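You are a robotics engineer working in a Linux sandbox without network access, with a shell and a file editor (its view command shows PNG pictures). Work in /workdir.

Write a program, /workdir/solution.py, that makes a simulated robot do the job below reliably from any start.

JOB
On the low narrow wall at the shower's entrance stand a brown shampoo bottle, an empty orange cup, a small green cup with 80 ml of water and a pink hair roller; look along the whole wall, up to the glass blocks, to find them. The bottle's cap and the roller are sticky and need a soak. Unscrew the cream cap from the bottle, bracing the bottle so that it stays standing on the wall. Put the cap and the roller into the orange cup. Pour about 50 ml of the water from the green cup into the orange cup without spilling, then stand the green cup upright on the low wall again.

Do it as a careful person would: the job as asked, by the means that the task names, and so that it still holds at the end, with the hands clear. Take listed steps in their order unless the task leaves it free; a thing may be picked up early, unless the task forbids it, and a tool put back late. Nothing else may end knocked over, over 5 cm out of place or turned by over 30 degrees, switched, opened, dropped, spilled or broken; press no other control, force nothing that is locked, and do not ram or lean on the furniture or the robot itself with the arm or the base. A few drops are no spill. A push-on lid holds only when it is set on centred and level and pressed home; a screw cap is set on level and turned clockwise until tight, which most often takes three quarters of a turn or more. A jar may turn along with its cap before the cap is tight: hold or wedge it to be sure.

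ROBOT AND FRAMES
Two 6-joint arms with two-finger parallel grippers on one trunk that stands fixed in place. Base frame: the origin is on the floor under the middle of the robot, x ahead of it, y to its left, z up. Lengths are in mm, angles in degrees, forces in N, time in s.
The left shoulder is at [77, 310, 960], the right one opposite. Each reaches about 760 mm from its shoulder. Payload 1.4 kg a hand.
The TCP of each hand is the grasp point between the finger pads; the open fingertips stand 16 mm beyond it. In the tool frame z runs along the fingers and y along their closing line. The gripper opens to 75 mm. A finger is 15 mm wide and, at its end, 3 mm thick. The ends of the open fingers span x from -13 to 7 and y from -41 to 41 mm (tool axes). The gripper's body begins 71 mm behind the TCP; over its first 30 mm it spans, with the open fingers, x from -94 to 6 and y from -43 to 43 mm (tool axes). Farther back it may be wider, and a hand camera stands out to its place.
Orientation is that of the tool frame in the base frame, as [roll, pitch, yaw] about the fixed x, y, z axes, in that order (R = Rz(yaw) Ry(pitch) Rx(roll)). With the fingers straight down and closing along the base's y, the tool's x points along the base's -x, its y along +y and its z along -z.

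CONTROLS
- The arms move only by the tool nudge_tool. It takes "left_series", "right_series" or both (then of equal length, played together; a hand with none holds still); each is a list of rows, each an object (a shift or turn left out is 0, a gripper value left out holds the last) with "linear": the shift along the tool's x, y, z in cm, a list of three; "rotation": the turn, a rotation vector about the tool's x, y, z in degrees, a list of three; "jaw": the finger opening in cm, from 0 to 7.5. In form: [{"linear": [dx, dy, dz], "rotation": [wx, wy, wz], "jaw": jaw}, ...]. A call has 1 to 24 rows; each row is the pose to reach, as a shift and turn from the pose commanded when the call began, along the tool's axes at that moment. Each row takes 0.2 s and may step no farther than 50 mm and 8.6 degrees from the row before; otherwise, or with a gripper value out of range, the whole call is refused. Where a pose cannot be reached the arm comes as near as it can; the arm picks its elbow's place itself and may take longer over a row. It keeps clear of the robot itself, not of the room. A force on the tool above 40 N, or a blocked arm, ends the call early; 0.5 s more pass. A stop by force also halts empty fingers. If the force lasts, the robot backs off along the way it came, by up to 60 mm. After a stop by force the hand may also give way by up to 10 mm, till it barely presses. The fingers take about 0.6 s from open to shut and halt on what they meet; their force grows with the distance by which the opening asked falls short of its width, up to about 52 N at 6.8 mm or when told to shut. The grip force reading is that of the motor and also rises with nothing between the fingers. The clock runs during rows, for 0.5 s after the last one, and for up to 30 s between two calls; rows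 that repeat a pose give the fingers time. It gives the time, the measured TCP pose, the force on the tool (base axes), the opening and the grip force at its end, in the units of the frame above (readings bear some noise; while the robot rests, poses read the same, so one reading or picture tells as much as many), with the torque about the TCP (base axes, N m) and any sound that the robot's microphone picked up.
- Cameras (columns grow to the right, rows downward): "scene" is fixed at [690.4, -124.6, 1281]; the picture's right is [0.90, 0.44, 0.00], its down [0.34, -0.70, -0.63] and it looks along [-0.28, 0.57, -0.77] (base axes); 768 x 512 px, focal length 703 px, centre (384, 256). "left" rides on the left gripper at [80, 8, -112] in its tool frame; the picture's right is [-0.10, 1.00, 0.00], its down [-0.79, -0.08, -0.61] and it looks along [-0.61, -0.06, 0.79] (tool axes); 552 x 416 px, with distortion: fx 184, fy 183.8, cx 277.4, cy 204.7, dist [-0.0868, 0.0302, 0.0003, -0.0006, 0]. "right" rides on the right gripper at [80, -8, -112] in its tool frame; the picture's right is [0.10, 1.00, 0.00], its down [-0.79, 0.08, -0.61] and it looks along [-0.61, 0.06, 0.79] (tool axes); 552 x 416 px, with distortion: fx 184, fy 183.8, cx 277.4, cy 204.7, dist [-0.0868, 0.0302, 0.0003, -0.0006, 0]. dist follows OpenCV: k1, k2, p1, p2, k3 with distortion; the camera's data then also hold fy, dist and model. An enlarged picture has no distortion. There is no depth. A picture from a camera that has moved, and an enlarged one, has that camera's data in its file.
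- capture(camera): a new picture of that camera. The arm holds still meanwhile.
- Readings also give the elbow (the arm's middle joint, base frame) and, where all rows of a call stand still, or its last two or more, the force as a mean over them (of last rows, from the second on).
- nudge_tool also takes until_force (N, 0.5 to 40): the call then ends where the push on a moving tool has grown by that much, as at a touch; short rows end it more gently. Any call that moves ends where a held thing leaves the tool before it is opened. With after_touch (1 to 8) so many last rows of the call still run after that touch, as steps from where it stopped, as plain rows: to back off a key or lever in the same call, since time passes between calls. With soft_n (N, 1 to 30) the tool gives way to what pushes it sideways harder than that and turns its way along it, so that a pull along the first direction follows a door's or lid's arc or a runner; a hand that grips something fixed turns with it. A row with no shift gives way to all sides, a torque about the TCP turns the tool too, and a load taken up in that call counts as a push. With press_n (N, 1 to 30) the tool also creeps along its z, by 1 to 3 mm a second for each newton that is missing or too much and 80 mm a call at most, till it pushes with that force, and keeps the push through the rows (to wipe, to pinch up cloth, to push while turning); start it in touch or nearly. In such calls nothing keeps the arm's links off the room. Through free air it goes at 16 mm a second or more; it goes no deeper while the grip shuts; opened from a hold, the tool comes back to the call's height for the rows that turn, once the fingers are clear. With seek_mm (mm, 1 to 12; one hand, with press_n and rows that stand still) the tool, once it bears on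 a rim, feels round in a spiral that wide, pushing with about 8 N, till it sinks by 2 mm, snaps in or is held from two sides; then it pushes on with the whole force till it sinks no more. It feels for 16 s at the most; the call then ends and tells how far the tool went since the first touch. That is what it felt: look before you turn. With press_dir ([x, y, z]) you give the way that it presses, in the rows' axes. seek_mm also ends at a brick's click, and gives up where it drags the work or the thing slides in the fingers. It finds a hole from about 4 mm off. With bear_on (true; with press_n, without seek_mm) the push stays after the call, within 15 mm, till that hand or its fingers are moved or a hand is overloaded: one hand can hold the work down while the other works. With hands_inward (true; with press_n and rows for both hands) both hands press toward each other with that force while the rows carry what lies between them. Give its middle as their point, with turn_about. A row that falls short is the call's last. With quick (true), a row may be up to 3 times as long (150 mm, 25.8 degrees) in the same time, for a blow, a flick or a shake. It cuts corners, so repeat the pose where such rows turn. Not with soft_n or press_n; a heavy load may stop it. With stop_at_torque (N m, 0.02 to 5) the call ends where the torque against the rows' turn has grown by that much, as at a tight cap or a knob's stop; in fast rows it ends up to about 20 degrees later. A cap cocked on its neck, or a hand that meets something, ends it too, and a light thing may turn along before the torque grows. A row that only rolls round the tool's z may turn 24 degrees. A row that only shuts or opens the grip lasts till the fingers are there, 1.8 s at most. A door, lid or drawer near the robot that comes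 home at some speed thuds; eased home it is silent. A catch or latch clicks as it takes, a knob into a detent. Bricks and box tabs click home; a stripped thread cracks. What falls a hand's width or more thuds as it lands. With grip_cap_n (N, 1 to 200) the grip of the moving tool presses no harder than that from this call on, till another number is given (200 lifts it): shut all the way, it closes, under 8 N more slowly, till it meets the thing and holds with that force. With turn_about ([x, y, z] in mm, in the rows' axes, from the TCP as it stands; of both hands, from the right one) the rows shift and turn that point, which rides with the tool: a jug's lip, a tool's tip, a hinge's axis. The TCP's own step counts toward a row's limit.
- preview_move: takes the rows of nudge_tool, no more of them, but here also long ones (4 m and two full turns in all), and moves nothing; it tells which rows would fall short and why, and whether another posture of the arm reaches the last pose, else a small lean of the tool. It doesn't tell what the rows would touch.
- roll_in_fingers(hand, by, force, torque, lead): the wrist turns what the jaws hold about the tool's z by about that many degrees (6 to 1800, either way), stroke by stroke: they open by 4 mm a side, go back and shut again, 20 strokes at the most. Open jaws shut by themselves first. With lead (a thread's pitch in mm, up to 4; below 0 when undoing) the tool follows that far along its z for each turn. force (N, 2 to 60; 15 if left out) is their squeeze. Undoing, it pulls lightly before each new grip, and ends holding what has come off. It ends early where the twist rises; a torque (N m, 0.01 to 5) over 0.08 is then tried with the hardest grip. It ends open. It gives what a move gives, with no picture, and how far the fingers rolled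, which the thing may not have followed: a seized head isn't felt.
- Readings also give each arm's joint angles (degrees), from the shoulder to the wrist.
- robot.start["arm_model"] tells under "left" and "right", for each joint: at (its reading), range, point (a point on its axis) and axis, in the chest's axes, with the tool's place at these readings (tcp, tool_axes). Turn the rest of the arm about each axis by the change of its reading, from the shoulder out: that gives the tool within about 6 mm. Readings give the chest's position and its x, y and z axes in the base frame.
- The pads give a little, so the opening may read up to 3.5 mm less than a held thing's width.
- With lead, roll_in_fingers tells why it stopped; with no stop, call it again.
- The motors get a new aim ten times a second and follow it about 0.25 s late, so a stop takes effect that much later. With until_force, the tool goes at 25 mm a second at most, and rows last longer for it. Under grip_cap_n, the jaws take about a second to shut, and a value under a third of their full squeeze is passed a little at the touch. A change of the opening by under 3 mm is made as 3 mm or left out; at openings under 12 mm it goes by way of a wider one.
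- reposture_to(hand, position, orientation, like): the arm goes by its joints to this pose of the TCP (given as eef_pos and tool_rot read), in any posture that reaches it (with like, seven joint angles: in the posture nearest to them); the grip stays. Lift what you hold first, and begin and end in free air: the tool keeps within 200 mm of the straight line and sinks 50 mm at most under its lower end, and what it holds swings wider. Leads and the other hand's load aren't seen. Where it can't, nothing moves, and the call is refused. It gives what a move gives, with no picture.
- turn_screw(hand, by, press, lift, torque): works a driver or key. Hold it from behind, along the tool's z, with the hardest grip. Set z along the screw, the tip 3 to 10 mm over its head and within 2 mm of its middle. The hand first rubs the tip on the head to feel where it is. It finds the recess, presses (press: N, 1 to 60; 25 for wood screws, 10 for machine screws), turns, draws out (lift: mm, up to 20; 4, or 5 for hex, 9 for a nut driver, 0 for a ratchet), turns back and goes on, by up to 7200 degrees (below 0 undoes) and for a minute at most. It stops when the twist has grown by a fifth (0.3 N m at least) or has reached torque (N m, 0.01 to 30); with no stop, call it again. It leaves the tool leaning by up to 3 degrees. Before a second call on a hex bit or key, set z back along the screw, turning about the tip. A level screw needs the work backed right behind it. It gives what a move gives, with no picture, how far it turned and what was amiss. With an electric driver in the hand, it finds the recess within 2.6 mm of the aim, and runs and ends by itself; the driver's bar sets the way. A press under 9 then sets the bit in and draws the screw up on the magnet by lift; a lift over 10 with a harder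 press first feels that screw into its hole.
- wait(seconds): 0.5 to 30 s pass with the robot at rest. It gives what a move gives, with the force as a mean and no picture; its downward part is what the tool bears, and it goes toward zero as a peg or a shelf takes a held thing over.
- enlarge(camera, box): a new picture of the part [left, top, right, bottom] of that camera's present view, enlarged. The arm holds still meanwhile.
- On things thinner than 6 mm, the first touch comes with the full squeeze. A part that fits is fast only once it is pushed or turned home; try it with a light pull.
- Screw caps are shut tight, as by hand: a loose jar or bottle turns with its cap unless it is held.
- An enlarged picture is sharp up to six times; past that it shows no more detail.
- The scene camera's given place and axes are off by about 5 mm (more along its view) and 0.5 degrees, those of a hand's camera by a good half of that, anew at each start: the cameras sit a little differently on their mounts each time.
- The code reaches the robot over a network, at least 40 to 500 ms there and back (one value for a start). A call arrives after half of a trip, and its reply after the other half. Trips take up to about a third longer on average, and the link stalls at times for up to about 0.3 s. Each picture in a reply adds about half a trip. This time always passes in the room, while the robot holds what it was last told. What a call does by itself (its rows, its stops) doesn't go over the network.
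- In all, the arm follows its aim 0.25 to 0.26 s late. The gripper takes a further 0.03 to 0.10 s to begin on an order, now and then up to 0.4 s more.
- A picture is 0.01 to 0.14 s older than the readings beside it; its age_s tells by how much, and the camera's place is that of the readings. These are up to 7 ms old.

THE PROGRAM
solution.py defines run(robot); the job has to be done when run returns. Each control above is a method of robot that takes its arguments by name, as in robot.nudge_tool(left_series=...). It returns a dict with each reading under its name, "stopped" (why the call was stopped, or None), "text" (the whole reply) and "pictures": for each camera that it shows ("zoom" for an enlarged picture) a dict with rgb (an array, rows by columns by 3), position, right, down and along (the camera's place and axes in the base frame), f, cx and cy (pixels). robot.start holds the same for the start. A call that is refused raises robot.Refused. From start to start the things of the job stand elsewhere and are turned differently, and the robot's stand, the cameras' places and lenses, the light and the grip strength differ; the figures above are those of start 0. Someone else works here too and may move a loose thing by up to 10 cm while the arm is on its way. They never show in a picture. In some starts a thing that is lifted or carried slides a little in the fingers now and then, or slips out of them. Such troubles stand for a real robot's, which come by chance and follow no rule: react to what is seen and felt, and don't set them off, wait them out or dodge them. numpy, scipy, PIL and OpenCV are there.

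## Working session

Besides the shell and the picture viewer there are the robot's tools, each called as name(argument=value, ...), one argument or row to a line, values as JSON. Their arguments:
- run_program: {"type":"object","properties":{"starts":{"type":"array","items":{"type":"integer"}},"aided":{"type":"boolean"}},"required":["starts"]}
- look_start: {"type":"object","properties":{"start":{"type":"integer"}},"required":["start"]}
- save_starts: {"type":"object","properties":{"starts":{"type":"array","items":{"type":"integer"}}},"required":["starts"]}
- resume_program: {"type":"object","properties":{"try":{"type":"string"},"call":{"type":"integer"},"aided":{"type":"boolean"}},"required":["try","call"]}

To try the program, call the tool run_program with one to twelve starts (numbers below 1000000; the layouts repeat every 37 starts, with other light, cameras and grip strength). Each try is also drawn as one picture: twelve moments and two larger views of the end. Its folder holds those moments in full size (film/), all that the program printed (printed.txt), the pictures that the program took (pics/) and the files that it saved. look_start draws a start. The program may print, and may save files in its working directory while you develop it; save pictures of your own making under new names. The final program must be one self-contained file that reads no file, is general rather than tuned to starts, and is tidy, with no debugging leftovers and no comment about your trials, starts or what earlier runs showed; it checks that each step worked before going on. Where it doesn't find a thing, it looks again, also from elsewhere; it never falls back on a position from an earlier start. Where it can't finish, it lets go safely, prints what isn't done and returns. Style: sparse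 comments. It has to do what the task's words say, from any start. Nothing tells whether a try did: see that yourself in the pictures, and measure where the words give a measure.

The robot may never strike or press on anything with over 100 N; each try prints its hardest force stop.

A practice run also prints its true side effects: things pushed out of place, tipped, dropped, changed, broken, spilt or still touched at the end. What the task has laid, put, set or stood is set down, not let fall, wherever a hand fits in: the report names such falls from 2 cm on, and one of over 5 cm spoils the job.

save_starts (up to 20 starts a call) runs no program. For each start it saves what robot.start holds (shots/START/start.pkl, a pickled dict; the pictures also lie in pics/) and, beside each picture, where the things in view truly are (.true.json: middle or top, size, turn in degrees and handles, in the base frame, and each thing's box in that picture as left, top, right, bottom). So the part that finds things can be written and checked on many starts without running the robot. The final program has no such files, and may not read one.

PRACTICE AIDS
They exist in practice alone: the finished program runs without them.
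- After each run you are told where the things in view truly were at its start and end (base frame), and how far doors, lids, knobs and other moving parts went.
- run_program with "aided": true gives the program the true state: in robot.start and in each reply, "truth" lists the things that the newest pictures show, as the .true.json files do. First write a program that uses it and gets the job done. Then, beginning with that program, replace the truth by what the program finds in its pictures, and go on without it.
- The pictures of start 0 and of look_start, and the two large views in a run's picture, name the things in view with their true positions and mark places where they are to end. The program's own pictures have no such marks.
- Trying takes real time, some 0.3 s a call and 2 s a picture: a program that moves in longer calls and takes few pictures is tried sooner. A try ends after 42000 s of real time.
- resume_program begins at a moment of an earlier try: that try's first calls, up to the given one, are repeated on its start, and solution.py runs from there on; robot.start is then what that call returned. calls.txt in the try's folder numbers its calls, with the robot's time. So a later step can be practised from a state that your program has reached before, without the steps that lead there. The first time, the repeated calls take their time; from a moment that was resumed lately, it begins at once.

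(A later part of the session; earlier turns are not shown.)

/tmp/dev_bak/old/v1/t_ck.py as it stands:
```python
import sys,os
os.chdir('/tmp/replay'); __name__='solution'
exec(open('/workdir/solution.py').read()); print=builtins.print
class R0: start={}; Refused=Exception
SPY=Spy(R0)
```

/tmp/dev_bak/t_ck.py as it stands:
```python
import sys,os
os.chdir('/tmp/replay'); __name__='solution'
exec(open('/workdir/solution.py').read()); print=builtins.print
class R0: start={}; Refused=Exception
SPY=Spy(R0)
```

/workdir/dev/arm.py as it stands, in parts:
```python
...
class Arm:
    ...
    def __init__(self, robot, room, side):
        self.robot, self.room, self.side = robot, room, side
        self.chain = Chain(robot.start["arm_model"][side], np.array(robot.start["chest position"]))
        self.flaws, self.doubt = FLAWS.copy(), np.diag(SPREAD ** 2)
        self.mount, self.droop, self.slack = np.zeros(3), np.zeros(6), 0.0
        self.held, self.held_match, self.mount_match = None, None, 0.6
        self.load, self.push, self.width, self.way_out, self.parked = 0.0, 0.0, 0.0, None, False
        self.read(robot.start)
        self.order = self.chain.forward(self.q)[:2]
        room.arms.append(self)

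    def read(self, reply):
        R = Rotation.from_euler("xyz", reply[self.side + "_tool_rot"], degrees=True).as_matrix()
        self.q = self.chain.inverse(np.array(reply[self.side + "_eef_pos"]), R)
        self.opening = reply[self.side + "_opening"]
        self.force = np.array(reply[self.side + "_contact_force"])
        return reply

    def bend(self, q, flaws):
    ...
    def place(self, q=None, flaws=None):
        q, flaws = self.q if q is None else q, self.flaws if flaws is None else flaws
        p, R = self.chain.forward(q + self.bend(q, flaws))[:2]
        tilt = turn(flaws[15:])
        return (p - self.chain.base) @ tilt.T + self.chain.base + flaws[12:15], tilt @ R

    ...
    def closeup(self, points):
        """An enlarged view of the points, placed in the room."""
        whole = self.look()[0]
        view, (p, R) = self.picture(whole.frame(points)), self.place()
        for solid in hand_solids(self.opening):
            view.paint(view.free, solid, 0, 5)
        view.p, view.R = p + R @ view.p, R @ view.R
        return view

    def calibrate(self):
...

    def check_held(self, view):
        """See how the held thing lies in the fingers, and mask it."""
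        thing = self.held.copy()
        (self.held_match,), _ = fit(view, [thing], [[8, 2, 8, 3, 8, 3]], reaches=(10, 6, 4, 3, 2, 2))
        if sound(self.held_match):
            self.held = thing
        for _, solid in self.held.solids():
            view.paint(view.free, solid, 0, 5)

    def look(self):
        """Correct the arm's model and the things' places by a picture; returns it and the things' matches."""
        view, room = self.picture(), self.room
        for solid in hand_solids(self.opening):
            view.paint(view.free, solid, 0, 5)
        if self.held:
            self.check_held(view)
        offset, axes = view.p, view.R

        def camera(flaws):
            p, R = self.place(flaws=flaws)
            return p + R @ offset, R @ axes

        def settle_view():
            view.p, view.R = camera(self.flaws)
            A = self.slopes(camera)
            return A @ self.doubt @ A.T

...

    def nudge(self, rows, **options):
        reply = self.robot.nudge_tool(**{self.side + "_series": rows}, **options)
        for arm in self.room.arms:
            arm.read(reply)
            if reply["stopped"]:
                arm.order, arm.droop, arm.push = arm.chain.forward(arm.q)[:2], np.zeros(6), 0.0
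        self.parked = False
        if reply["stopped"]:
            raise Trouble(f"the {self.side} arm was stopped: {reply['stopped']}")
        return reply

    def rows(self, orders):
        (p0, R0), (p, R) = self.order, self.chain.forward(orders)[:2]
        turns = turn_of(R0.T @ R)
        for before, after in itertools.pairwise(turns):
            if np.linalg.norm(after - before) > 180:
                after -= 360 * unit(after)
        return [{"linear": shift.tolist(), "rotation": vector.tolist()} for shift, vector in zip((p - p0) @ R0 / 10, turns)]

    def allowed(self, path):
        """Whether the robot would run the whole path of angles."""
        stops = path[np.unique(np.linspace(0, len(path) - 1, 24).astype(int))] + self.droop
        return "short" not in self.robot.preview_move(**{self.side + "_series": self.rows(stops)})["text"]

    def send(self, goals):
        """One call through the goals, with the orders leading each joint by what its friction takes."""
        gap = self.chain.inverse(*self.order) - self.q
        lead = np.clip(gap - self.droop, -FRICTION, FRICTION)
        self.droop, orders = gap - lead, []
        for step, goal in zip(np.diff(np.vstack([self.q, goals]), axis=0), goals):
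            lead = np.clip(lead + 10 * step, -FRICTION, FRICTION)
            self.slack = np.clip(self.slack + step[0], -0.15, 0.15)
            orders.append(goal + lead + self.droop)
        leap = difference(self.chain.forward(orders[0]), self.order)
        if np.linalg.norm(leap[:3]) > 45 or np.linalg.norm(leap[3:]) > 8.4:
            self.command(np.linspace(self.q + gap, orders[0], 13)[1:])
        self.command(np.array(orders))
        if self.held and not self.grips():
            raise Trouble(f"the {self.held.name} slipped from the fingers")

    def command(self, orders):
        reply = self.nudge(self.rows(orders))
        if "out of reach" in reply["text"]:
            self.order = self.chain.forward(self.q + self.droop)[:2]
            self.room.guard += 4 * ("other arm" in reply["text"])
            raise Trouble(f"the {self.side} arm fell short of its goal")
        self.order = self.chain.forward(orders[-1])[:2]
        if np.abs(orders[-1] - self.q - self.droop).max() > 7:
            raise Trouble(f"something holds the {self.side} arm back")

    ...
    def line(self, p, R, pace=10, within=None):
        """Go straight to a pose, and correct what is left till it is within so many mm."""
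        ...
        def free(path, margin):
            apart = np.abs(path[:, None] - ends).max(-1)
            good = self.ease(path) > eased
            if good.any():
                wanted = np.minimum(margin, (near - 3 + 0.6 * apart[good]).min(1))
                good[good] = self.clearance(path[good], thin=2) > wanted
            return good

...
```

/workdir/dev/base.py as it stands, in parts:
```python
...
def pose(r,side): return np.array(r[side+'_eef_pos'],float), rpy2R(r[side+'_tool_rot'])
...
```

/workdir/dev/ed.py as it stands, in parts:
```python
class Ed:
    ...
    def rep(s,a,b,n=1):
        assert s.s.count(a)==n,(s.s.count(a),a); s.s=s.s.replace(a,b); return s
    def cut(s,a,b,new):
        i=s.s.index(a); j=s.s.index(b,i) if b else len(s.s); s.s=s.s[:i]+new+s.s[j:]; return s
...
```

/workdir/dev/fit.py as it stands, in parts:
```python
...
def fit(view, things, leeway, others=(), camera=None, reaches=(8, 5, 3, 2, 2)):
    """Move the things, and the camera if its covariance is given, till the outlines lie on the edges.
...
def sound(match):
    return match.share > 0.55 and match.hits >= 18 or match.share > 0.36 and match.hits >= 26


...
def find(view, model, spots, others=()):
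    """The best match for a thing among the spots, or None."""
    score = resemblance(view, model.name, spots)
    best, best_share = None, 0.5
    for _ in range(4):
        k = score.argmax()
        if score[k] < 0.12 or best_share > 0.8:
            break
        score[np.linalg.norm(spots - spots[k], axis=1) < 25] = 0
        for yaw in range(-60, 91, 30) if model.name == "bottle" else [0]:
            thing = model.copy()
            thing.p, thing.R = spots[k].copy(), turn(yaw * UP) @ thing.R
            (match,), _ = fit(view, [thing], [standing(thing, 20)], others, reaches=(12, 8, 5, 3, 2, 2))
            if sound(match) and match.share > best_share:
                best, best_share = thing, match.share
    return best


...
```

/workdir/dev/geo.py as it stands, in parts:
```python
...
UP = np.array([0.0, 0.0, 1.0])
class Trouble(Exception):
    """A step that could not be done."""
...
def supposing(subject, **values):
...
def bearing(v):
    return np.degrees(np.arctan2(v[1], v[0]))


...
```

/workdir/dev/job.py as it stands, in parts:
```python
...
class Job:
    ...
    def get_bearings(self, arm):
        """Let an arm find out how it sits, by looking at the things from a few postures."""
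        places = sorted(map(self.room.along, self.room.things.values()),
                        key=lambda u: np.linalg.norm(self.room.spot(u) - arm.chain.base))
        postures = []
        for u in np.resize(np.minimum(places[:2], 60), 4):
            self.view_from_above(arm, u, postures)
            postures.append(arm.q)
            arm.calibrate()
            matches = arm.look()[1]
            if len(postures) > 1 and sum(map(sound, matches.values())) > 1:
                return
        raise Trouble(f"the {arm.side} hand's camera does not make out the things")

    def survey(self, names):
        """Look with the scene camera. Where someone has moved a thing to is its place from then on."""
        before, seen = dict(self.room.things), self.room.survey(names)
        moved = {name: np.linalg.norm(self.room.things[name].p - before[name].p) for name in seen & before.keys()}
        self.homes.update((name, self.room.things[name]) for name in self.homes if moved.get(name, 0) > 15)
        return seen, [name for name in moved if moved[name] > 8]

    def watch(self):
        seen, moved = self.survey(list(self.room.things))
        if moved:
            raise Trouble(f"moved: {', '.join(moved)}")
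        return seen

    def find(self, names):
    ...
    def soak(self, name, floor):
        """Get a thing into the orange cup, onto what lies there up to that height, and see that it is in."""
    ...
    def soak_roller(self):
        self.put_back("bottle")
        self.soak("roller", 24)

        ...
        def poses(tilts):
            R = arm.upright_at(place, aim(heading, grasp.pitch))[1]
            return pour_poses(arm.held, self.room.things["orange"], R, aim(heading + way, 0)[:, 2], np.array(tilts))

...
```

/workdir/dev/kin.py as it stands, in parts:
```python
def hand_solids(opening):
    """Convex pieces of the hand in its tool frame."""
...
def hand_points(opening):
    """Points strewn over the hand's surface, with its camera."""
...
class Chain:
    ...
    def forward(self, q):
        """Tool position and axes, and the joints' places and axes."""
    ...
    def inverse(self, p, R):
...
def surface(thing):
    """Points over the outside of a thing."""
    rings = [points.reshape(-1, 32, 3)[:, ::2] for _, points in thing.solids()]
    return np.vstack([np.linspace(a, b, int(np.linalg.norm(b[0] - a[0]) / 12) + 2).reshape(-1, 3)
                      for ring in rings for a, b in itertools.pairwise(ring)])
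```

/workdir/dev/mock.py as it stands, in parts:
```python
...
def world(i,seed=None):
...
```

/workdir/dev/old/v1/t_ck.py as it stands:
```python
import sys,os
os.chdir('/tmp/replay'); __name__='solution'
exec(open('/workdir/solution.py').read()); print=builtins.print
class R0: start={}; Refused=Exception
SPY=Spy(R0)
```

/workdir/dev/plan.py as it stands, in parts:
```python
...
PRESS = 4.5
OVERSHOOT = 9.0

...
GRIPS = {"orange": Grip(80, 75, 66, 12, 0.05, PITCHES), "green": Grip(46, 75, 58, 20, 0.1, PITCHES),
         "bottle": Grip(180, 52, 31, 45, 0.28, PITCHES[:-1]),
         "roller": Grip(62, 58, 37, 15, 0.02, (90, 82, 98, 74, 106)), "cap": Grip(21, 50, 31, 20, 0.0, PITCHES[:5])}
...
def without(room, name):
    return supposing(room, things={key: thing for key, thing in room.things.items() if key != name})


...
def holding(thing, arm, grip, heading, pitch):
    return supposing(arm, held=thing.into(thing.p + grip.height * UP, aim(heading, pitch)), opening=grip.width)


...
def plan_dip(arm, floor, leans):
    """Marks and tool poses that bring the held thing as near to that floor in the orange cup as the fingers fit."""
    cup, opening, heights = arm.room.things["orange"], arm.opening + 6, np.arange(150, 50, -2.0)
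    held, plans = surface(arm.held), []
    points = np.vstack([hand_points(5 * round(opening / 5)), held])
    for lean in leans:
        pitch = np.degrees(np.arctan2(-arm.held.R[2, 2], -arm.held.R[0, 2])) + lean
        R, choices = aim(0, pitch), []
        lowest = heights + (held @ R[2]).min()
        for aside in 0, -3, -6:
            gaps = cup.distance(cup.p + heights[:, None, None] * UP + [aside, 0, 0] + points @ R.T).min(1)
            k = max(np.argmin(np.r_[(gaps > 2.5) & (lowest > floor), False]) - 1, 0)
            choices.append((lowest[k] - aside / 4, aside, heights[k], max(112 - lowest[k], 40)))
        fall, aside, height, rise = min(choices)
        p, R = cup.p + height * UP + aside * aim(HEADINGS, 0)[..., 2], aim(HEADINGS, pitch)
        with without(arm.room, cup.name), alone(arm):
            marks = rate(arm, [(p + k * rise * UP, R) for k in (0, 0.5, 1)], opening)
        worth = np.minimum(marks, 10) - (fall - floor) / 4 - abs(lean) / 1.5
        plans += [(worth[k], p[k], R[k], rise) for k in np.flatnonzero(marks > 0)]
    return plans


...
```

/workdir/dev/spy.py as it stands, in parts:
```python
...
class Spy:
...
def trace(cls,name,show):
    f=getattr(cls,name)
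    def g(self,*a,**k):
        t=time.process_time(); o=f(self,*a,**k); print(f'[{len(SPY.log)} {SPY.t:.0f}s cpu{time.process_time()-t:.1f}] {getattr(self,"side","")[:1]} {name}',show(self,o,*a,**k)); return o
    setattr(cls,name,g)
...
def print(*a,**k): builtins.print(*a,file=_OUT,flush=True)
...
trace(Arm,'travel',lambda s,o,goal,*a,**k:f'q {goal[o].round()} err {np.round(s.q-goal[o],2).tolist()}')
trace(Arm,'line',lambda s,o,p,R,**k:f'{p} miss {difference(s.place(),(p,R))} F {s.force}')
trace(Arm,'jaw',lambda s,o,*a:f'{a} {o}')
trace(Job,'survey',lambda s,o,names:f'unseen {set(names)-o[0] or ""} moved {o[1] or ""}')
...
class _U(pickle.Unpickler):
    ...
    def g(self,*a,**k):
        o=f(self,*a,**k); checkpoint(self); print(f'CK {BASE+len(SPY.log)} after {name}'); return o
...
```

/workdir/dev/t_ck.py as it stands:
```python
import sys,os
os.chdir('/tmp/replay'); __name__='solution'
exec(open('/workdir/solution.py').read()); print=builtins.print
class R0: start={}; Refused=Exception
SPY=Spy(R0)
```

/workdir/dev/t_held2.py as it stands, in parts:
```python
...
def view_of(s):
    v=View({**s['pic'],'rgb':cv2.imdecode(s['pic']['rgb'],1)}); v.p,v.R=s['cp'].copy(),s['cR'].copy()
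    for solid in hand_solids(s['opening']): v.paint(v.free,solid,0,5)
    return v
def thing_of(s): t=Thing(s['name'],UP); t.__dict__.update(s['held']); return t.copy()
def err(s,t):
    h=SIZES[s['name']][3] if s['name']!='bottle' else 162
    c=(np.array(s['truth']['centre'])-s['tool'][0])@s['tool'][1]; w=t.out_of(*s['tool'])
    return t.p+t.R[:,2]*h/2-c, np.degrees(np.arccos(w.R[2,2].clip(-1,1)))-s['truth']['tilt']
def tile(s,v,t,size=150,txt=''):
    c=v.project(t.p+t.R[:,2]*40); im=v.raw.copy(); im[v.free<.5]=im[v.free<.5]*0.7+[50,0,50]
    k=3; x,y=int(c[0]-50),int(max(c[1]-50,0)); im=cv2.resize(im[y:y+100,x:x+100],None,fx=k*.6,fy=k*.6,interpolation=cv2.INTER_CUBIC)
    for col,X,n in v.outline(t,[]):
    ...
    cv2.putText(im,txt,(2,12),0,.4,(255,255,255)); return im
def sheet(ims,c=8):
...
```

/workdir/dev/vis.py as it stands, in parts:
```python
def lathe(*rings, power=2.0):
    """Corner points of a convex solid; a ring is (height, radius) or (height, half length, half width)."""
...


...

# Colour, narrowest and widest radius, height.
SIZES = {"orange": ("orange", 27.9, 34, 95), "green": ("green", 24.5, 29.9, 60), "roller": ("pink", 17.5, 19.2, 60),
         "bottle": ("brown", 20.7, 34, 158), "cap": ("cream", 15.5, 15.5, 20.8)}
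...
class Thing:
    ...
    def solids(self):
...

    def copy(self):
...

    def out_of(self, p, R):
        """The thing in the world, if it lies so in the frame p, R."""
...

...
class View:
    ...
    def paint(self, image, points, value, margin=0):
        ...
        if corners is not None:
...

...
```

View /tmp/p.png

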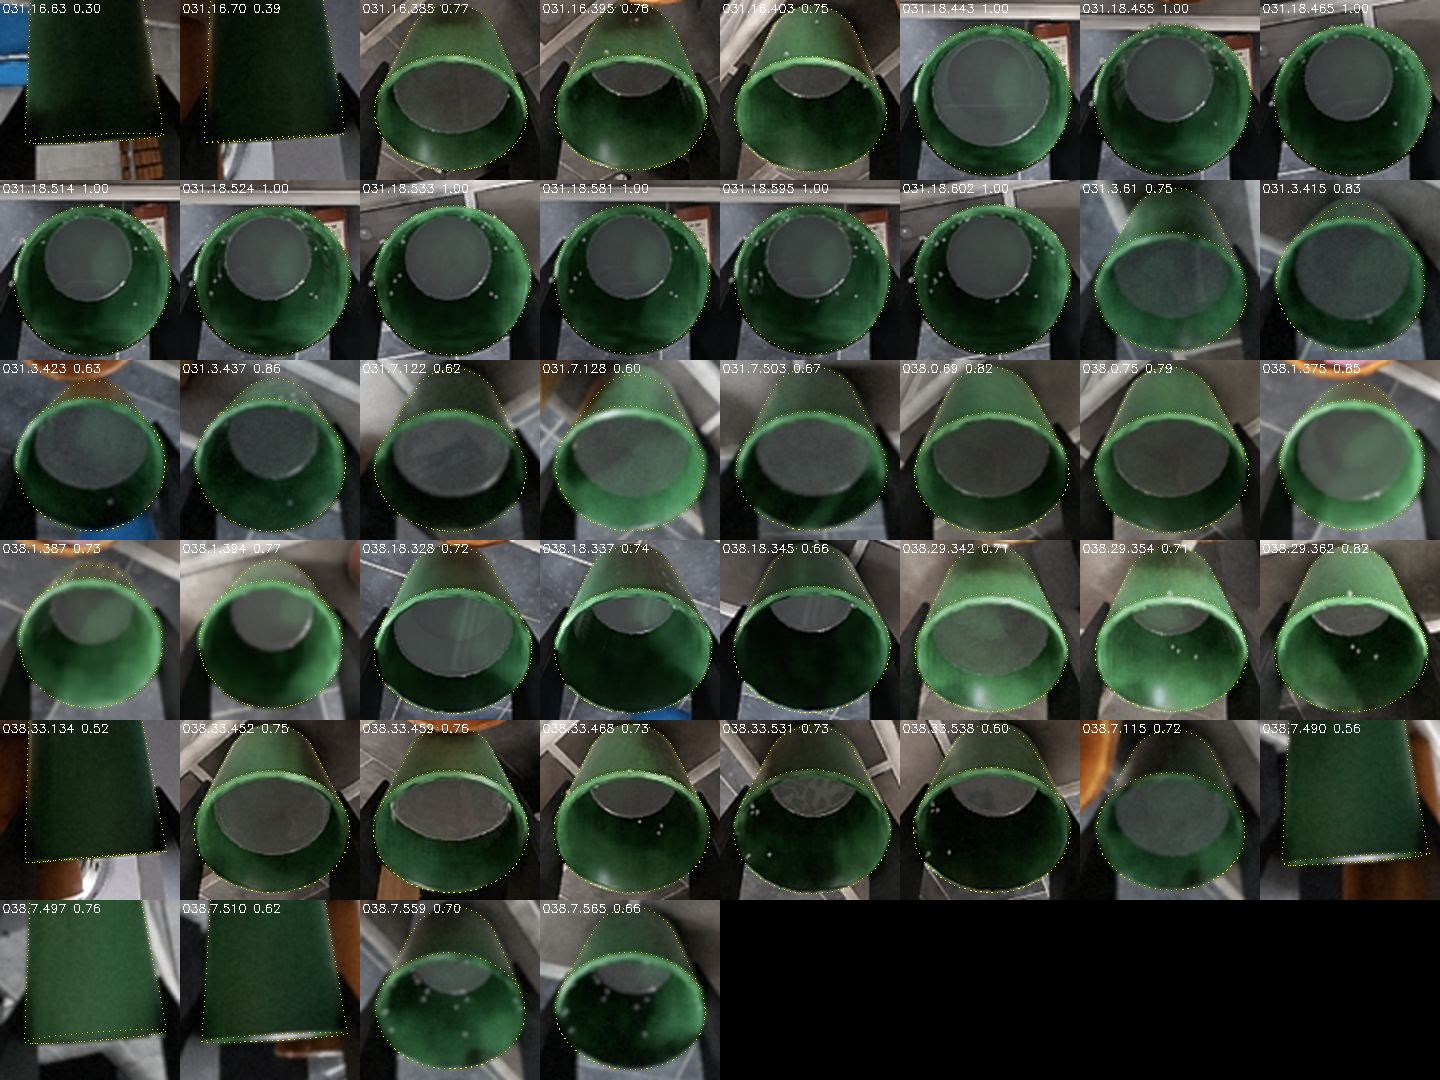

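```bash
cd /workdir/dev; cat > /tmp/a.py <<'E'
exec(open('/workdir/dev/t_held2.py').read())
ims=[]
def chk(v,t0,down):
    out=[]
    for slide in 0,7,14:
        t=Thing(t0.name,t0.p+slide*down,t0.R,t0.parts)
        (m,),_=fit(v,[t],[[8,2,8,3,8,3]]); out.append((m.hits-0.2*slide,m,t))
    return max(out,key=lambda o:o[0])[1:]
for name in 'cap','roller','orange','bottle':
  st=collections.defaultdict(list)
  for i,s in enumerate([s for s in S if s['name']==name and s['truth']]):
    for masked in 1,0:
        v=view_of(s)
        if not masked: v.free[2:-2,2:-2]=1
        t0=thing_of(s); down=-UP@s['tool'][1]
        m,t=chk(v,t0,down); t1=t0.copy(); t1.p=t1.p-12*down; m1,t1=chk(v,t1,down)
        e,a=err(s,t); mid=lambda t:t.p+SIZES[name][3]/2*t.R[:,2]
        st[masked].append((m.share,m.hits,sound(m),np.linalg.norm(mid(t1)-mid(t)),abs((s['tool'][1]@e)[2]),abs(a),np.linalg.norm(mid(t0)-mid(t))))
    if i%4==0: ims.append(tile(s,v,t,txt=f"{s['run'][:3]}.{s['run'][9:]}.{s['call']} {m.share:.2f}"))
  for k,x in st.items(): print(name,k,'mean',np.mean(x,0).round(2).tolist(),'p90',np.percentile(np.array(x,float),90,0).round(1).tolist(),'max',np.max(x,0).round(1).tolist())
sheet(ims)
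E
python3 /tmp/a.py
```

```text
cap 1 mean [0.96, 16.86, 0.23, 2.64, 2.21, 1.42, 1.8] p90 [1.0, 20.0, 1.0, 5.1, 3.4, 2.2, 3.7] max [1.0, 21.0, 1.0, 9.3, 16.7, 14.5, 13.2]
cap 0 mean [0.91, 39.84, 1.0, 1.01, 2.22, 2.44, 1.9] p90 [1.0, 43.0, 1.0, 1.8, 4.4, 3.1, 3.8] max [1.0, 44.0, 1.0, 10.7, 11.5, 19.5, 5.9]
roller 1 mean [0.86, 40.06, 0.89, 0.83, 1.18, 1.91, 0.47] p90 [1.0, 48.5, 1.0, 1.0, 2.4, 3.7, 1.2] max [1.0, 50.0, 1.0, 13.0, 4.4, 19.9, 4.6]
roller 0 mean [0.87, 60.97, 0.97, 0.59, 0.87, 1.26, 1.18] p90 [1.0, 71.0, 1.0, 0.6, 1.8, 1.9, 2.7] max [1.0, 76.0, 1.0, 13.0, 3.1, 13.5, 7.1]
orange 1 mean [0.9, 60.17, 1.0, 0.26, 0.55, 0.56, 0.17] p90 [1.0, 68.7, 1.0, 0.4, 1.1, 1.1, 0.2] max [1.0, 70.0, 1.0, 3.0, 1.7, 1.8, 1.7]
orange 0 mean [0.89, 95.38, 1.0, 0.08, 0.52, 0.39, 0.49] p90 [1.0, 107.0, 1.0, 0.1, 1.0, 0.6, 0.7] max [1.0, 109.0, 1.0, 0.7, 1.1, 0.8, 2.9]
bottle 1 mean [0.81, 56.7, 0.98, 1.2, 3.16, 1.15, 1.54] p90 [1.0, 81.0, 1.0, 4.4, 7.8, 3.1, 4.4] max [1.0, 86.0, 1.0, 9.7, 17.4, 7.3, 17.7]
bottle 0 mean [0.76, 77.51, 1.0, 0.88, 2.34, 1.22, 1.61] p90 [0.9, 94.0, 1.0, 1.8, 5.4, 3.3, 4.5] max [1.0, 108.0, 1.0, 11.1, 10.4, 7.2, 8.4]
```

View /tmp/p.png

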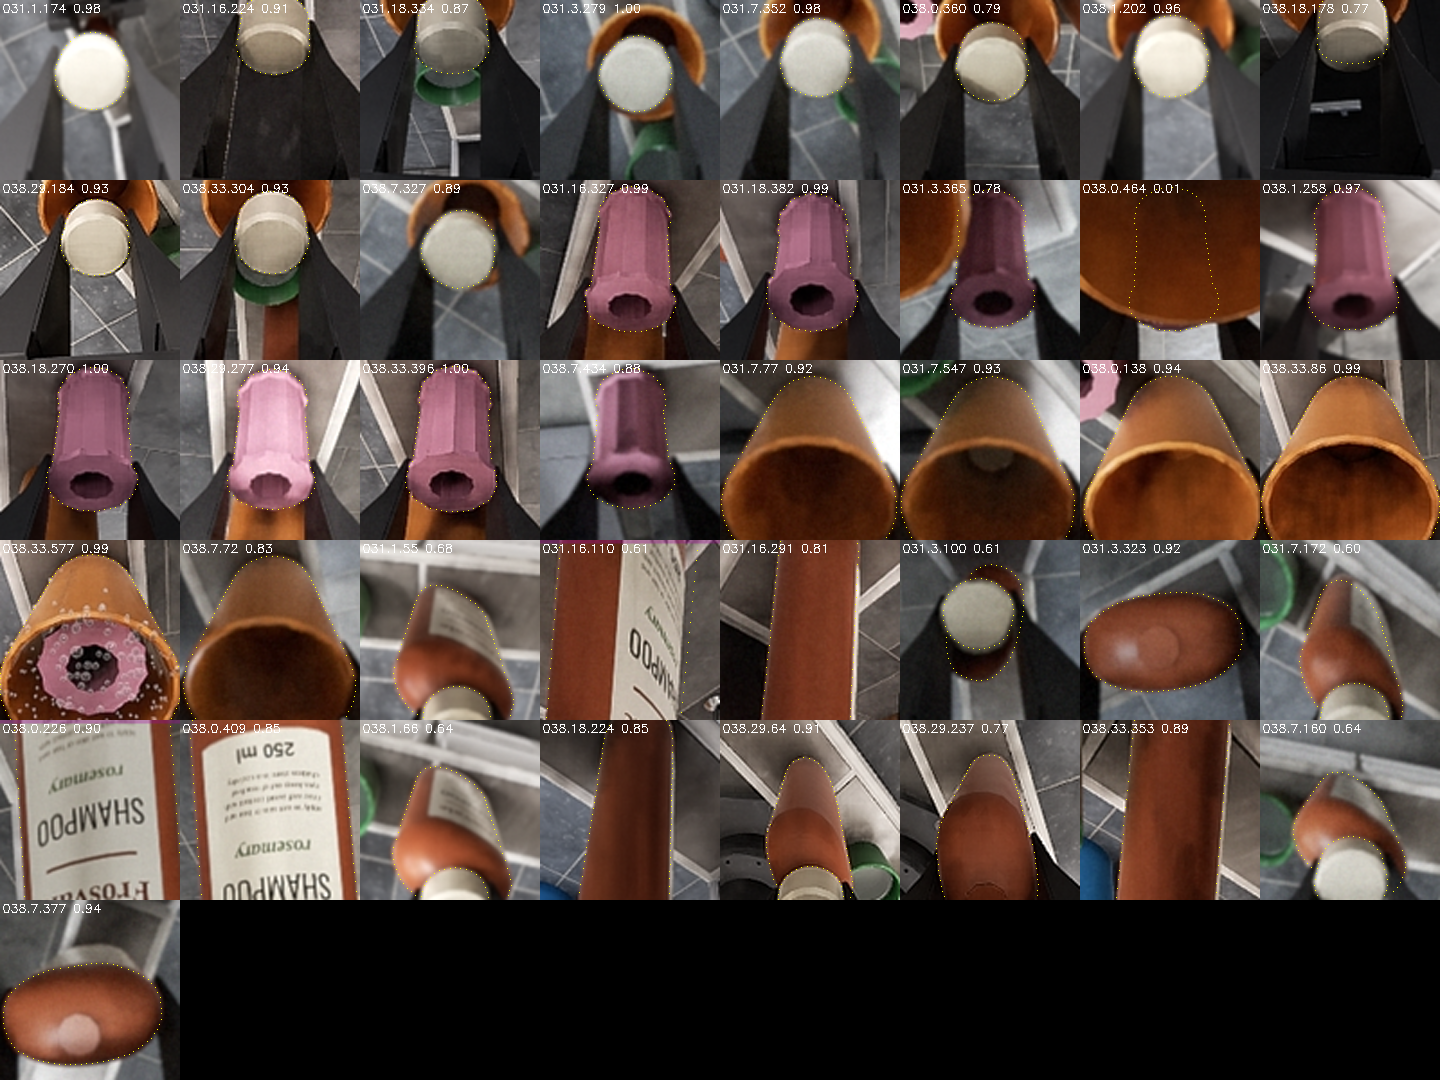

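```bash
cd /workdir/dev; cat > /tmp/e.py <<'E'
from ed import Ed
with Ed('vis.py') as e:
    e.rep('''
# Colour, narrowest''','''GREEN_RIM = [("rim", lathe((60, 29.9)))]

# Colour, narrowest''')
with Ed('arm.py') as e:
    e.cut('    def check_held(','    def look(','''    def check_held(self, view):
        """See how the held thing lies in the fingers, where it may have slid down, and mask it."""
        held, down, tries = self.held, -self.place()[1][2], []
        rim = GREEN_RIM if held.name == "green" and (view.p - held.p) @ held.R[:, 2] > 85 else []
        for slide, leeway in (0, 2), (2, 8), (9, 8), (16, 8):
            thing = Thing(held.name, held.p + slide * down, held.R, held.parts + rim)
            (match,), _ = fit(view, [thing], [np.array([4, 1, 4, 1.5, 4, 1.5]) * leeway / 4])
            tries.append((match.hits - leeway - slide / 5, match, thing))
        _, self.held_match, thing = max(tries, key=lambda tried: tried[0])
        if sound(self.held_match):
            self.held = Thing(held.name, thing.p, thing.R, held.parts)
        for _, solid in self.held.solids():
            view.paint(view.free, solid, 0, 5)

''')
    e.rep('''        for solid in hand_solids(self.opening):
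            view.paint(view.free, solid, 0, 5)
        if self.held:
            self.check_held(view)
''','''        if self.held:
            self.check_held(view)
        for solid in hand_solids(self.opening):
            view.paint(view.free, solid, 0, 5)
''')
    e.rep('''        self.order = self.chain.forward(self.q)[:2]
        room.arms''','''        self.order, self.adrift = self.chain.forward(self.q)[:2], False
        room.arms''')
    e.rep('''        self.opening = reply[self.side + "_opening"]
        self.force = np.array(reply[self.side + "_contact_force"])
        return reply
''','''        self.opening, self.joints = reply[self.side + "_opening"], reply[self.side + "_joint angles"]
''')
    e.cut('    def nudge(','    def rows(','''    def nudge(self, rows, **options):
        reply = self.robot.nudge_tool(**{self.side + "_series": rows}, **options)
        self.read(reply)
        self.parked, short = False, "out of reach" in reply["text"]
        if short:
            self.order, self.adrift = self.chain.forward(self.q + self.droop)[:2], True
            self.room.guard += 4 * ("other arm" in reply["text"])
        for arm in self.room.arms:
            arm.read(reply)
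            if reply["stopped"]:
                arm.order, arm.droop, arm.push, arm.adrift = arm.chain.forward(arm.q)[:2], np.zeros(6), 0.0, False
        if reply["stopped"]:
            raise Trouble(f"the {self.side} arm was stopped: {reply['stopped']}")
        return not short

    def anchor(self):
        """Rows count from the commanded pose. Once a row has fallen short that is unknown, so set it outright."""
        p, R = self.order = self.chain.forward(self.q + self.droop)[:2]
        with contextlib.suppress(self.robot.Refused):
            self.read(self.robot.reposture_to(hand=self.side, position=p.tolist(), like=self.joints,
                                              orientation=Rotation.from_matrix(R).as_euler("xyz", degrees=True).tolist()))
            self.adrift = False

''')
    e.rep('''        gap = self.chain.inverse(*self.order) - self.q
''','''        if self.adrift:
            self.anchor()
        gap = self.chain.inverse(*self.order) - self.q
''')
    e.cut('''        reply = self.nudge(self.rows(orders))''','''        self.order = self.chain.forward(orders[-1])''','''        if not self.nudge(self.rows(orders)):
            raise Trouble(f"the {self.side} arm fell short of its goal")
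''')
with Ed('plan.py') as e:
    e.rep('OVERSHOOT = 9.0','OVERSHOOT = 8.0')
    e.rep('hand_points(5 * round(opening / 5)), held]','hand_points(round(opening)), held]')
with Ed('job.py') as e:
    e.cut('    def survey(self, names):','    def watch(','''    def survey(self, names):
        """Look with the scene camera. Where someone has moved a thing, its home moves with it."""
        before, seen, moved = dict(self.room.things), self.room.survey(names), []
        for name in sorted(seen & before.keys()):
            old, new = before[name], self.room.things[name]
            distance = np.linalg.norm(new.p - old.p)
            moved += [name] * (distance > 8)
            if distance > 20 and name in self.homes:
                self.homes[name] = self.homes[name].moved(self.homes[name].p + new.p - old.p,
                                                          bearing(new.R[:, 0]) - bearing(old.R[:, 0]))
        return seen, moved

''')
    e.rep('self.soak("roller", 24)','self.soak("roller", 33)')
    e.rep('''        arm.look()
        arm.line(*(part[0] for part in poses([first])), within=1)
''','''        for _ in range(4):
            arm.look()
            p, R = (part[0] for part in poses([first]))
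            settled = sound(arm.held_match) and np.linalg.norm(p - arm.place()[0]) < 4
            arm.line(p, R, within=1)
            if settled:
                break
        else:
            raise Trouble("it does not show how the green cup lies in the fingers")
''')
with Ed('spy.py') as e:
    e.rep(" F {s.force}","")
    e.rep("trace(Arm,'jaw'","trace(Arm,'anchor',lambda s,o:f'adrift {s.adrift}')\ntrace(Arm,'jaw'")
E
PYTHONPATH=. python3 /tmp/e.py; grep -n "\.force" arm.py job.py plan.py; sed -i 's/moved += \[name\] \* (distance > 8)/moved += [name] if distance > 8 else []/' job.py; ./mk.sh spy.py e8.py; cat mock.py | head -60; cat t_all.py
```

```text
job.py:176:        if abs(arm.jaw(0, grip.force) - grip.width + 1) > 5:
from v0 import loadshot
import time,sys,pickle
for f in ['geo','vis','fit','kin','room','arm','plan']: exec(compile(open(f+'.py').read(),f+'.py','exec'))
np.set_printoptions(precision=1, suppress=True, linewidth=200)
NM={'green':'dosing cup','roller':'heated roller','orange':'rinsing cup','bottle':'shampoo bottle'}
class Rob:
    def preview_move(s,**k): return {'text':''}
def world(i,seed=None):
    s,T=loadshot(i); r=Rob(); r.start=s; room=Room(r); L=T['shower ledge']
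    room.origin=np.array(L['top'],float); room.R=turn([0,0,L['yaw']+90])
    room.things={k:Thing(k,T[n]['centre'][:2]+[440],turn([0,0,T[n]['yaw']])) for k,n in NM.items()}
    left,right=Arm(r,room,'left'),Arm(r,room,'right')
    left.q=np.array([30,10,100,60,0,0.]); right.q=np.array([-30,10,100,60,0,0.])
    if seed is not None:
        g=np.random.default_rng(seed+i)
        for a in (left,right): a.flaws=a.flaws+0.5*SPREAD*g.normal(size=len(SPREAD))
    return room,left,right
from mock import *
G=lambda g:f'{g.arm.side[0]}{g.grip.width}/{g.heading:.0f}/{g.pitch:.0f}'
def show(room,s):
    t=room.things[s.goal.name]
    print(f' {t.name[0]}{room.along(t):.0f}>{room.along(s.goal):.0f} {G(s.grasp)}'+(f' LIFT' if s.lift>6 else '')+f' m{s.mark:.0f}',end=';')
    room.things[t.name]=t.moved(s.goal.p,s.yaw)
def back(k):
    if astray(room.things[k],homes[k]):
        for s in plan_return(room,homes,k): show(room,s)
for i in (map(int,sys.argv[1:]) if sys.argv[1:] else range(37)):
    room,L,Rr=world(i,0); homes={k:room.things[k] for k in('bottle','orange')}; t0=time.time()
    print(i,end='')
    try:
        shifts,holder,stance=plan_opening(room,homes,4)
        for s in shifts: show(room,s)
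        print(' BRACE',holder.side[0],*np.round(stance[:3]).astype(int),'!'*len(plan_opening(room,homes,0.3)[0]),end='')
        b=room.things['bottle']; b.parts=b.parts[:1]; room.cap_tight=False; turner=L if holder is Rr else Rr
        with supposing(turner,held=Thing('cap',[0,0,17.4],aim(0,90).T),opening=30):
            if not plan_dip(turner,2,(0,-10,10,-20,-30)): print(' NODIP',end='')
        back('bottle')
        shifts,g=plan_access(room,homes,'roller',lambda least:plan_drop(room,'roller',23,least))
        for s in shifts: show(room,s)
        print(' ROL',G(g),end=''); del room.things['roller']
        shifts,(g,*r)=plan_access(room,homes,'green',lambda least:plan_pour(room,69,least))
        for s in shifts: show(room,s)
        print(' POUR',G(g),*map(int,r),end=''); back('orange'); back('bottle')
        print(f' {time.time()-t0:.0f}s',flush=True)
    except Trouble as e: print(' TROUBLE',e,f'{time.time()-t0:.1f}s',flush=True)
```

```bash
cd /workdir/dev; cat > /tmp/a.py <<'E'
import sys; sys.path.insert(0,'/workdir/dev')
from mock import *
room,L,R=world(1,0); cup=room.things['orange']
for name,floor,pitches in ('cap',2,(90,100,110,80)),('roller',33,(90,82,74,98,106)):
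    for pitch in pitches:
        t=Thing(name,[400,100,440]); g=GRIPS[name]._replace(height=17.4) if name=='cap' else GRIPS[name]
        with without(room,name), holding(t,L,g,0,pitch), supposing(L,opening=g.width-1):
            t0=time.time(); pl=plan_dip(L,floor,(0,-5,5,-10,10,-20,20,-30,30)); w,p,Rr,rise=max(pl,key=lambda x:x[0]); h=L.held.out_of(p,Rr)
            print(name,pitch,'low',(surface(h)[:,2].min()-440).round(),'tilt',np.degrees(np.arccos(min(h.R[2,2],1))).round(),len(pl),round(time.time()-t0,1))
E
python3 /tmp/a.py
```

```text
cap 90 low 77.0 tilt 0.0 205 0.4
cap 100 low 81.0 tilt 0.0 196 0.2
cap 110 low 85.0 tilt 0.0 172 0.2
cap 80 low 73.0 tilt 0.0 204 0.2
roller 90 low 42.0 tilt 0.0 207 0.3
roller 82 low 40.0 tilt 0.0 209 0.2
roller 74 low 38.0 tilt 0.0 202 0.2
roller 98 low 42.0 tilt 0.0 201 0.2
roller 106 low 42.0 tilt 0.0 187 0.2
```

run_program(
  starts=[17,16,20,26,6,11],
  aided=true,
)

```text
start 17: the program ran to its end; ended at 770 s after 513 calls; force stops 0; side effects: none; picture: runs/040_start17/film.png
truly, at the start (base frame, mm): shampoo bottle middle [628.0, 443.0, 521.0], turned -147.0 degrees; shampoo bottle cap middle [628.0, 443.0, 615.0], turned -147.0 degrees; rinsing cup middle [478.0, 256.0, 488.0], turned -137.0 degrees; heated roller middle [387.0, 164.0, 470.0], turned 106.0 degrees; dosing cup middle [560.0, 327.0, 470.0], turned 125.0 degrees; shower ledge top [516.0, 304.0, 440.0], turned -45.0 degrees; washing machine soap drawer middle [475.0, -326.0, 770.0], slid to 0.0 (shut 0.0, open 200.0)
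truly, at the end (base frame, mm): shampoo bottle middle [628.0, 433.0, 521.0], turned -146.0 degrees; shampoo bottle cap middle [497.0, 266.0, 456.0], turned -135.0 degrees; rinsing cup middle [488.0, 264.0, 488.0], turned -136.0 degrees; heated roller middle [481.0, 261.0, 497.0], turned 126.0 degrees; dosing cup middle [560.0, 327.0, 470.0], turned 125.0 degrees; shower ledge top [516.0, 304.0, 440.0], turned -45.0 degrees; washing machine program dial middle [283.0, -389.0, 776.0], turned to -0.0 degrees (shut 0.0, open 315.0); washing machine soap drawer middle [475.0, -326.0, 770.0], slid to 0.0 (shut 0.0, open 200.0); washing machine power button middle [179.0, -504.0, 760.0], slid to -0.0 (shut 0.0, open 2.0)
truly, parts that move: washing machine soap drawer slides from 0 (shut) to 200 (open) mm: 0 at the start, 0 to 0 on the way, 0 at the end; washing machine program dial turns from 0 (shut) to 315 (open) degrees: -0 at the start, -0 to -0 on the way, -0 at the end; washing machine power button slides from 0 (shut) to 2 (open) mm: -0 at the start, -0 to -0 on the way, -0 at the end
ml 63.1
365 Trouble: the green is not where it was
ml 63.6
389 Trouble: the green is not where it was
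ml 63.6
413 Trouble: the green is not where it was
ml 63.6
442 Trouble: the green is not where it was
ml 63.6
472 Trouble: the green is not where it was
ml 63.6
503 Trouble: the green is not where it was
513 Not done: pour the water and stand the green cup down

start 16: the program ran to its end; ended at 634 s after 439 calls; force stops 0; side effects: none; picture: runs/040_start16/film.png
truly, at the start (base frame, mm): shampoo bottle middle [544.0, 48.0, 521.0], turned -102.0 degrees; shampoo bottle cap middle [544.0, 48.0, 615.0], turned -102.0 degrees; rinsing cup middle [361.0, -131.0, 488.0], turned 38.0 degrees; heated roller middle [318.0, -198.0, 470.0], turned -44.0 degrees; dosing cup middle [482.0, -31.0, 470.0], turned 39.0 degrees; shower ledge top [410.0, -84.0, 440.0], turned -45.0 degrees
truly, at the end (base frame, mm): shampoo bottle middle [526.0, 42.0, 521.0], turned -102.0 degrees; shampoo bottle cap middle [351.0, -132.0, 457.0], turned -150.0 degrees; rinsing cup middle [360.0, -132.0, 488.0], turned 38.0 degrees; heated roller middle [368.0, -135.0, 497.0], turned -45.0 degrees; dosing cup middle [437.0, -62.0, 470.0], turned -25.0 degrees; shower ledge top [410.0, -84.0, 440.0], turned -45.0 degrees; washing machine soap drawer middle [369.0, -715.0, 770.0], slid to 0.0 (shut 0.0, open 200.0)
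truly, parts that move: washing machine soap drawer slides from 0 (shut) to 200 (open) mm: 0 at the start, 0 to 0 on the way, 0 at the end
ml 62.1
ml 10.0
439 Done.

start 20: the program ran to its end; ended at 762 s after 496 calls; force stops 0; side effects: none; picture: runs/040_start20/film.png
truly, at the start (base frame, mm): shampoo bottle middle [535.0, 9.0, 521.0], turned 53.0 degrees; shampoo bottle cap middle [535.0, 9.0, 615.0], turned 52.0 degrees; rinsing cup middle [351.0, -140.0, 488.0], turned 130.0 degrees; heated roller middle [243.0, -235.0, 470.0], turned -151.0 degrees; dosing cup middle [448.0, -59.0, 470.0], turned -173.0 degrees; shower ledge top [374.0, -120.0, 440.0], turned -45.0 degrees
truly, at the end (base frame, mm): shampoo bottle middle [523.0, 11.0, 521.0], turned 58.0 degrees; shampoo bottle cap middle [346.0, -132.0, 457.0], turned -89.0 degrees; rinsing cup middle [350.0, -140.0, 488.0], turned 130.0 degrees; heated roller middle [354.0, -148.0, 497.0], turned -152.0 degrees; dosing cup middle [413.0, -83.0, 470.0], turned 148.0 degrees; shower ledge top [374.0, -120.0, 440.0], turned -45.0 degrees
truly, parts that move: washing machine soap drawer slides from 0 (shut) to 200 (open) mm: 0 at the start, 0 to 0 on the way, 0 at the end; washing machine program dial turns from 0 (shut) to 315 (open) degrees: -0 at the start, -0 to -0 on the way, -0 at the end
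283 Trouble: the right arm was stopped: stopped in row 10 (right hand): the arm was blocked; the commanded pose is
ml 62.6
ml 10.0
496 Done.

start 26: the program ran to its end; ended at 800 s after 481 calls; force stops 0; side effects: none; picture: runs/040_start26/film.png
truly, at the start (base frame, mm): shampoo bottle middle [475.0, -8.0, 521.0], turned 27.0 degrees; shampoo bottle cap middle [475.0, -8.0, 615.0], turned 27.0 degrees; rinsing cup middle [347.0, -136.0, 488.0], turned 57.0 degrees; heated roller middle [292.0, -224.0, 470.0], turned -67.0 degrees; dosing cup middle [424.0, -71.0, 470.0], turned -45.0 degrees; shower ledge top [374.0, -120.0, 440.0], turned -45.0 degrees
truly, at the end (base frame, mm): shampoo bottle middle [468.0, -19.0, 521.0], turned 31.0 degrees; shampoo bottle cap middle [342.0, -179.0, 457.0], turned -96.0 degrees; rinsing cup middle [341.0, -170.0, 488.0], turned 54.0 degrees; heated roller middle [337.0, -162.0, 497.0], turned -78.0 degrees; dosing cup middle [392.0, -105.0, 470.0], turned 35.0 degrees; shower ledge top [374.0, -120.0, 440.0], turned -45.0 degrees
truly, parts that move: washing machine soap drawer slides from 0 (shut) to 200 (open) mm: 0 at the start, 0 to 0 on the way, 0 at the end
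ml 62.6
ml 9.6
481 Done.

start 6: the program ran to its end; ended at 999 s after 615 calls; force stops 0; side effects: none; picture: runs/040_start6/film.png
truly, at the start (base frame, mm): shampoo bottle middle [360.0, 351.0, 521.0], turned -68.0 degrees; shampoo bottle cap middle [360.0, 351.0, 615.0], turned -68.0 degrees; rinsing cup middle [364.0, 169.0, 488.0], turned 88.0 degrees; heated roller middle [338.0, 19.0, 470.0], turned -156.0 degrees; dosing cup middle [350.0, 256.0, 470.0], turned 0.0 degrees; shower ledge top [350.0, 180.0, 440.0], turned 0.0 degrees
truly, at the end (base frame, mm): shampoo bottle middle [362.0, 353.0, 521.0], turned -65.0 degrees; shampoo bottle cap middle [358.0, 165.0, 458.0], turned 142.0 degrees; rinsing cup middle [362.0, 172.0, 488.0], turned 87.0 degrees; heated roller middle [364.0, 177.0, 497.0], turned -158.0 degrees; dosing cup middle [360.0, 247.0, 470.0], turned 0.0 degrees; shower ledge top [350.0, 180.0, 440.0], turned 0.0 degrees; washing machine program dial middle [675.0, -475.0, 776.0], turned to -0.0 degrees (shut 0.0, open 315.0)
truly, parts that move: washing machine program dial turns from 0 (shut) to 315 (open) degrees: -0 at the start, -0 to -0 on the way, -0 at the end; washing machine soap drawer slides from 0 (shut) to 200 (open) mm: 0 at the start, 0 to 0 on the way, 0 at the end
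182 Trouble: the right arm fell short of its goal
ml 62.6
ml 8.5
615 Done.

start 11: the program ran to its end; ended at 1065 s after 630 calls; force stops 0; side effects: none; picture: runs/040_start11/film.png
truly, at the start (base frame, mm): shampoo bottle middle [343.0, 375.0, 521.0], turned 110.0 degrees; shampoo bottle cap middle [343.0, 375.0, 615.0], turned 110.0 degrees; rinsing cup middle [348.0, 151.0, 488.0], turned 3.0 degrees; heated roller middle [370.0, 48.0, 470.0], turned 174.0 degrees; dosing cup middle [339.0, 238.0, 470.0], turned -20.0 degrees; shower ledge top [350.0, 180.0, 440.0], turned 0.0 degrees
truly, at the end (base frame, mm): shampoo bottle middle [342.0, 375.0, 521.0], turned 109.0 degrees; shampoo bottle cap middle [342.0, 147.0, 458.0], turned -37.0 degrees; rinsing cup middle [349.0, 152.0, 488.0], turned 3.0 degrees; heated roller middle [355.0, 157.0, 497.0], turned 168.0 degrees; dosing cup middle [362.0, 225.0, 470.0], turned 19.0 degrees; shower ledge top [350.0, 180.0, 440.0], turned 0.0 degrees; washing machine program dial middle [675.0, -475.0, 776.0], turned to -0.0 degrees (shut 0.0, open 315.0)
truly, parts that move: washing machine soap drawer slides from 0 (shut) to 200 (open) mm: 0 at the start, 0 to 0 on the way, 0 at the end; washing machine program dial turns from 0 (shut) to 315 (open) degrees: -0 at the start, -0 to -0 on the way, -0 at the end
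ml 63.6
ml 9.2
630 Done.
```

```bash
cd /workdir/runs; ls 040_start17 | head -30; grep -rIl "spil" --include=*.txt --include=*.json . | head; cat ../dev/exp.txt | head -30; sed -n '/^\[34[0-9] /,/^\[39[0-9]/p' 040_start17/trace.txt | cut -c1-200
```

```text
calls.txt
ck105.pkl
ck128.pkl
ck159.pkl
ck222.pkl
ck243.pkl
ck275.pkl
ck299.pkl
ck322.pkl
ck338.pkl
ck35.pkl
ck62.pkl
ck79.pkl
film
film.png
log.pkl
pics
printed.txt
solution.py
trace.txt
views.pkl
heading,way,inset=90,180,(17,24,28)
first=27
calls=[[33,40,47,54,61,66],[72,76,77,71,64,57,50,43,36,29,27]]
[341 537s cpu0.0] l travel q [ 13.  65.  91.  23.  -0. -88.] err [-0.03, 0.15, -0.31, 0.17, -0.15, -0.17]
[342 537s] l look g0.76/42 o1.00/91 b1.00/81 vague 1.3 jump [ 0.9  0.3 -0.5  0.4 -0.1 -0. ] things 0.6 1.4 1.9
[343 537s cpu0.3]  in_cup roller True roller[481, 261, 497] y126 t7
[345 543s cpu0.0] l travel q [ 19.   5. 107.  68.  -2. -52.] err [0.35, -0.83, 0.18, 0.36, -0.2, 0.13]
[346 543s cpu0.1]  survey unseen  moved 
[347 543s cpu0.5]  measure 63.1
[348 545s cpu0.0] l jaw (75,) 75.0
[351 556s cpu0.0] l travel q [ 24.  68.  83.  17. -62.  77.] err [-0.08, -0.16, 0.26, -0.1, 0.06, -0.01]
[352 556s cpu0.1]  survey unseen  moved 
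[353 556s] l look g1.00/28 o0.95/57 b0.91/21 vague 1.6 jump [ 0.6  1.2 -0.1 -0.3  0.4 -0. ] things 0.0 0.7 0.0
[355 560s cpu0.0] l travel q [ 24. 102.  54.  12. -62.  77.] err [0.27, 0.12, -0.29, 0.49, 0.04, 0.79]
[356 560s cpu0.3]  survey unseen {'bottle', 'green'} moved 
[361 566s cpu0.0] l line [540.  371.2 513.5] miss [-1.7 -0.7 -0.6 -0.2  0.5  0. ]
[362 566s] l look g0.51/39 o0.78/51 b0.51/49 vague 1.3 jump [-0.   0.5 -2.2 -0.   0.   0. ] things 0.4 0.2 1.4
[363 569s cpu0.0] l line [553.  348.3 498.5] miss [ 1.2  0.9 -0.3  0.1 -0.5 -0. ]
[364 569s] l look g0.17/15 o0.70/51 b0.60/34 vague 1.2 jump [-0.2  0.1  0.1  0.1 -0.2 -0. ] things 0.0 0.8 1.5
[365 569s cpu0.2]  survey unseen {'green'} moved 
Trouble: the green is not where it was
[367 572s cpu0.1]  survey unseen {'green'} moved 
[368 573s cpu0.0] l jaw (75,) 75.0
[373 584s cpu0.5] l travel q [ 18.   4. 107.  68.  -2.  52.] err [0.07, -0.71, 0.17, 0.01, -0.22, -0.12]
[374 584s cpu0.1]  survey unseen  moved 
[374 584s cpu1.0]  recover green[560, 327, 470] y125 t0 orange[488, 264, 488] y-136 t0 bottle[628, 433, 521] y-146 t0
[375 584s cpu0.1]  survey unseen  moved 
[376 584s cpu0.3]  measure 63.6
[377 587s cpu0.0] l jaw (75,) 75.0
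[379 592s cpu0.0] l travel q [ 24.  67.  84.  16. -62.  77.] err [-0.01, -0.31, 0.59, -0.13, 0.46, -0.26]
[380 592s cpu0.1]  survey unseen  moved 
[381 592s] l look g1.00/26 o0.95/57 b0.90/19 vague 1.5 jump [-0.3 -0.3  2.  -0.1  0.1 -0. ] things 0.0 0.8 0.0
[383 597s cpu0.0] l travel q [ 24. 102.  54.  12. -62.  77.] err [0.1, -0.06, 0.08, -0.12, -0.15, 0.13]
[384 597s cpu0.3]  survey unseen {'bottle', 'green'} moved 
[385 599s cpu0.0] l line [540.  370.8 513.5] miss [ 0.9 -0.1 -0.6  0.1 -0.3 -0.1]
[386 599s] l look g0.45/35 o0.82/55 b0.58/55 vague 1.3 jump [ 0.2  1.1 -1.5  0.1  0.   0.1] things 0.8 0.5 1.6
[387 602s cpu0.0] l line [552.4 347.8 498.5] miss [-0.2  0.9 -0.5 -0.1 -0.3  0.3]
[388 602s] l look g0.14/12 o0.79/56 b0.60/35 vague 1.2 jump [ 0.   0.2 -0.9  0.1 -0.1 -0.1] things 0.0 0.2 1.9
[389 602s cpu0.2]  survey unseen {'green'} moved 
Trouble: the green is not where it was
[391 604s cpu0.2]  survey unseen {'green'} moved 
```

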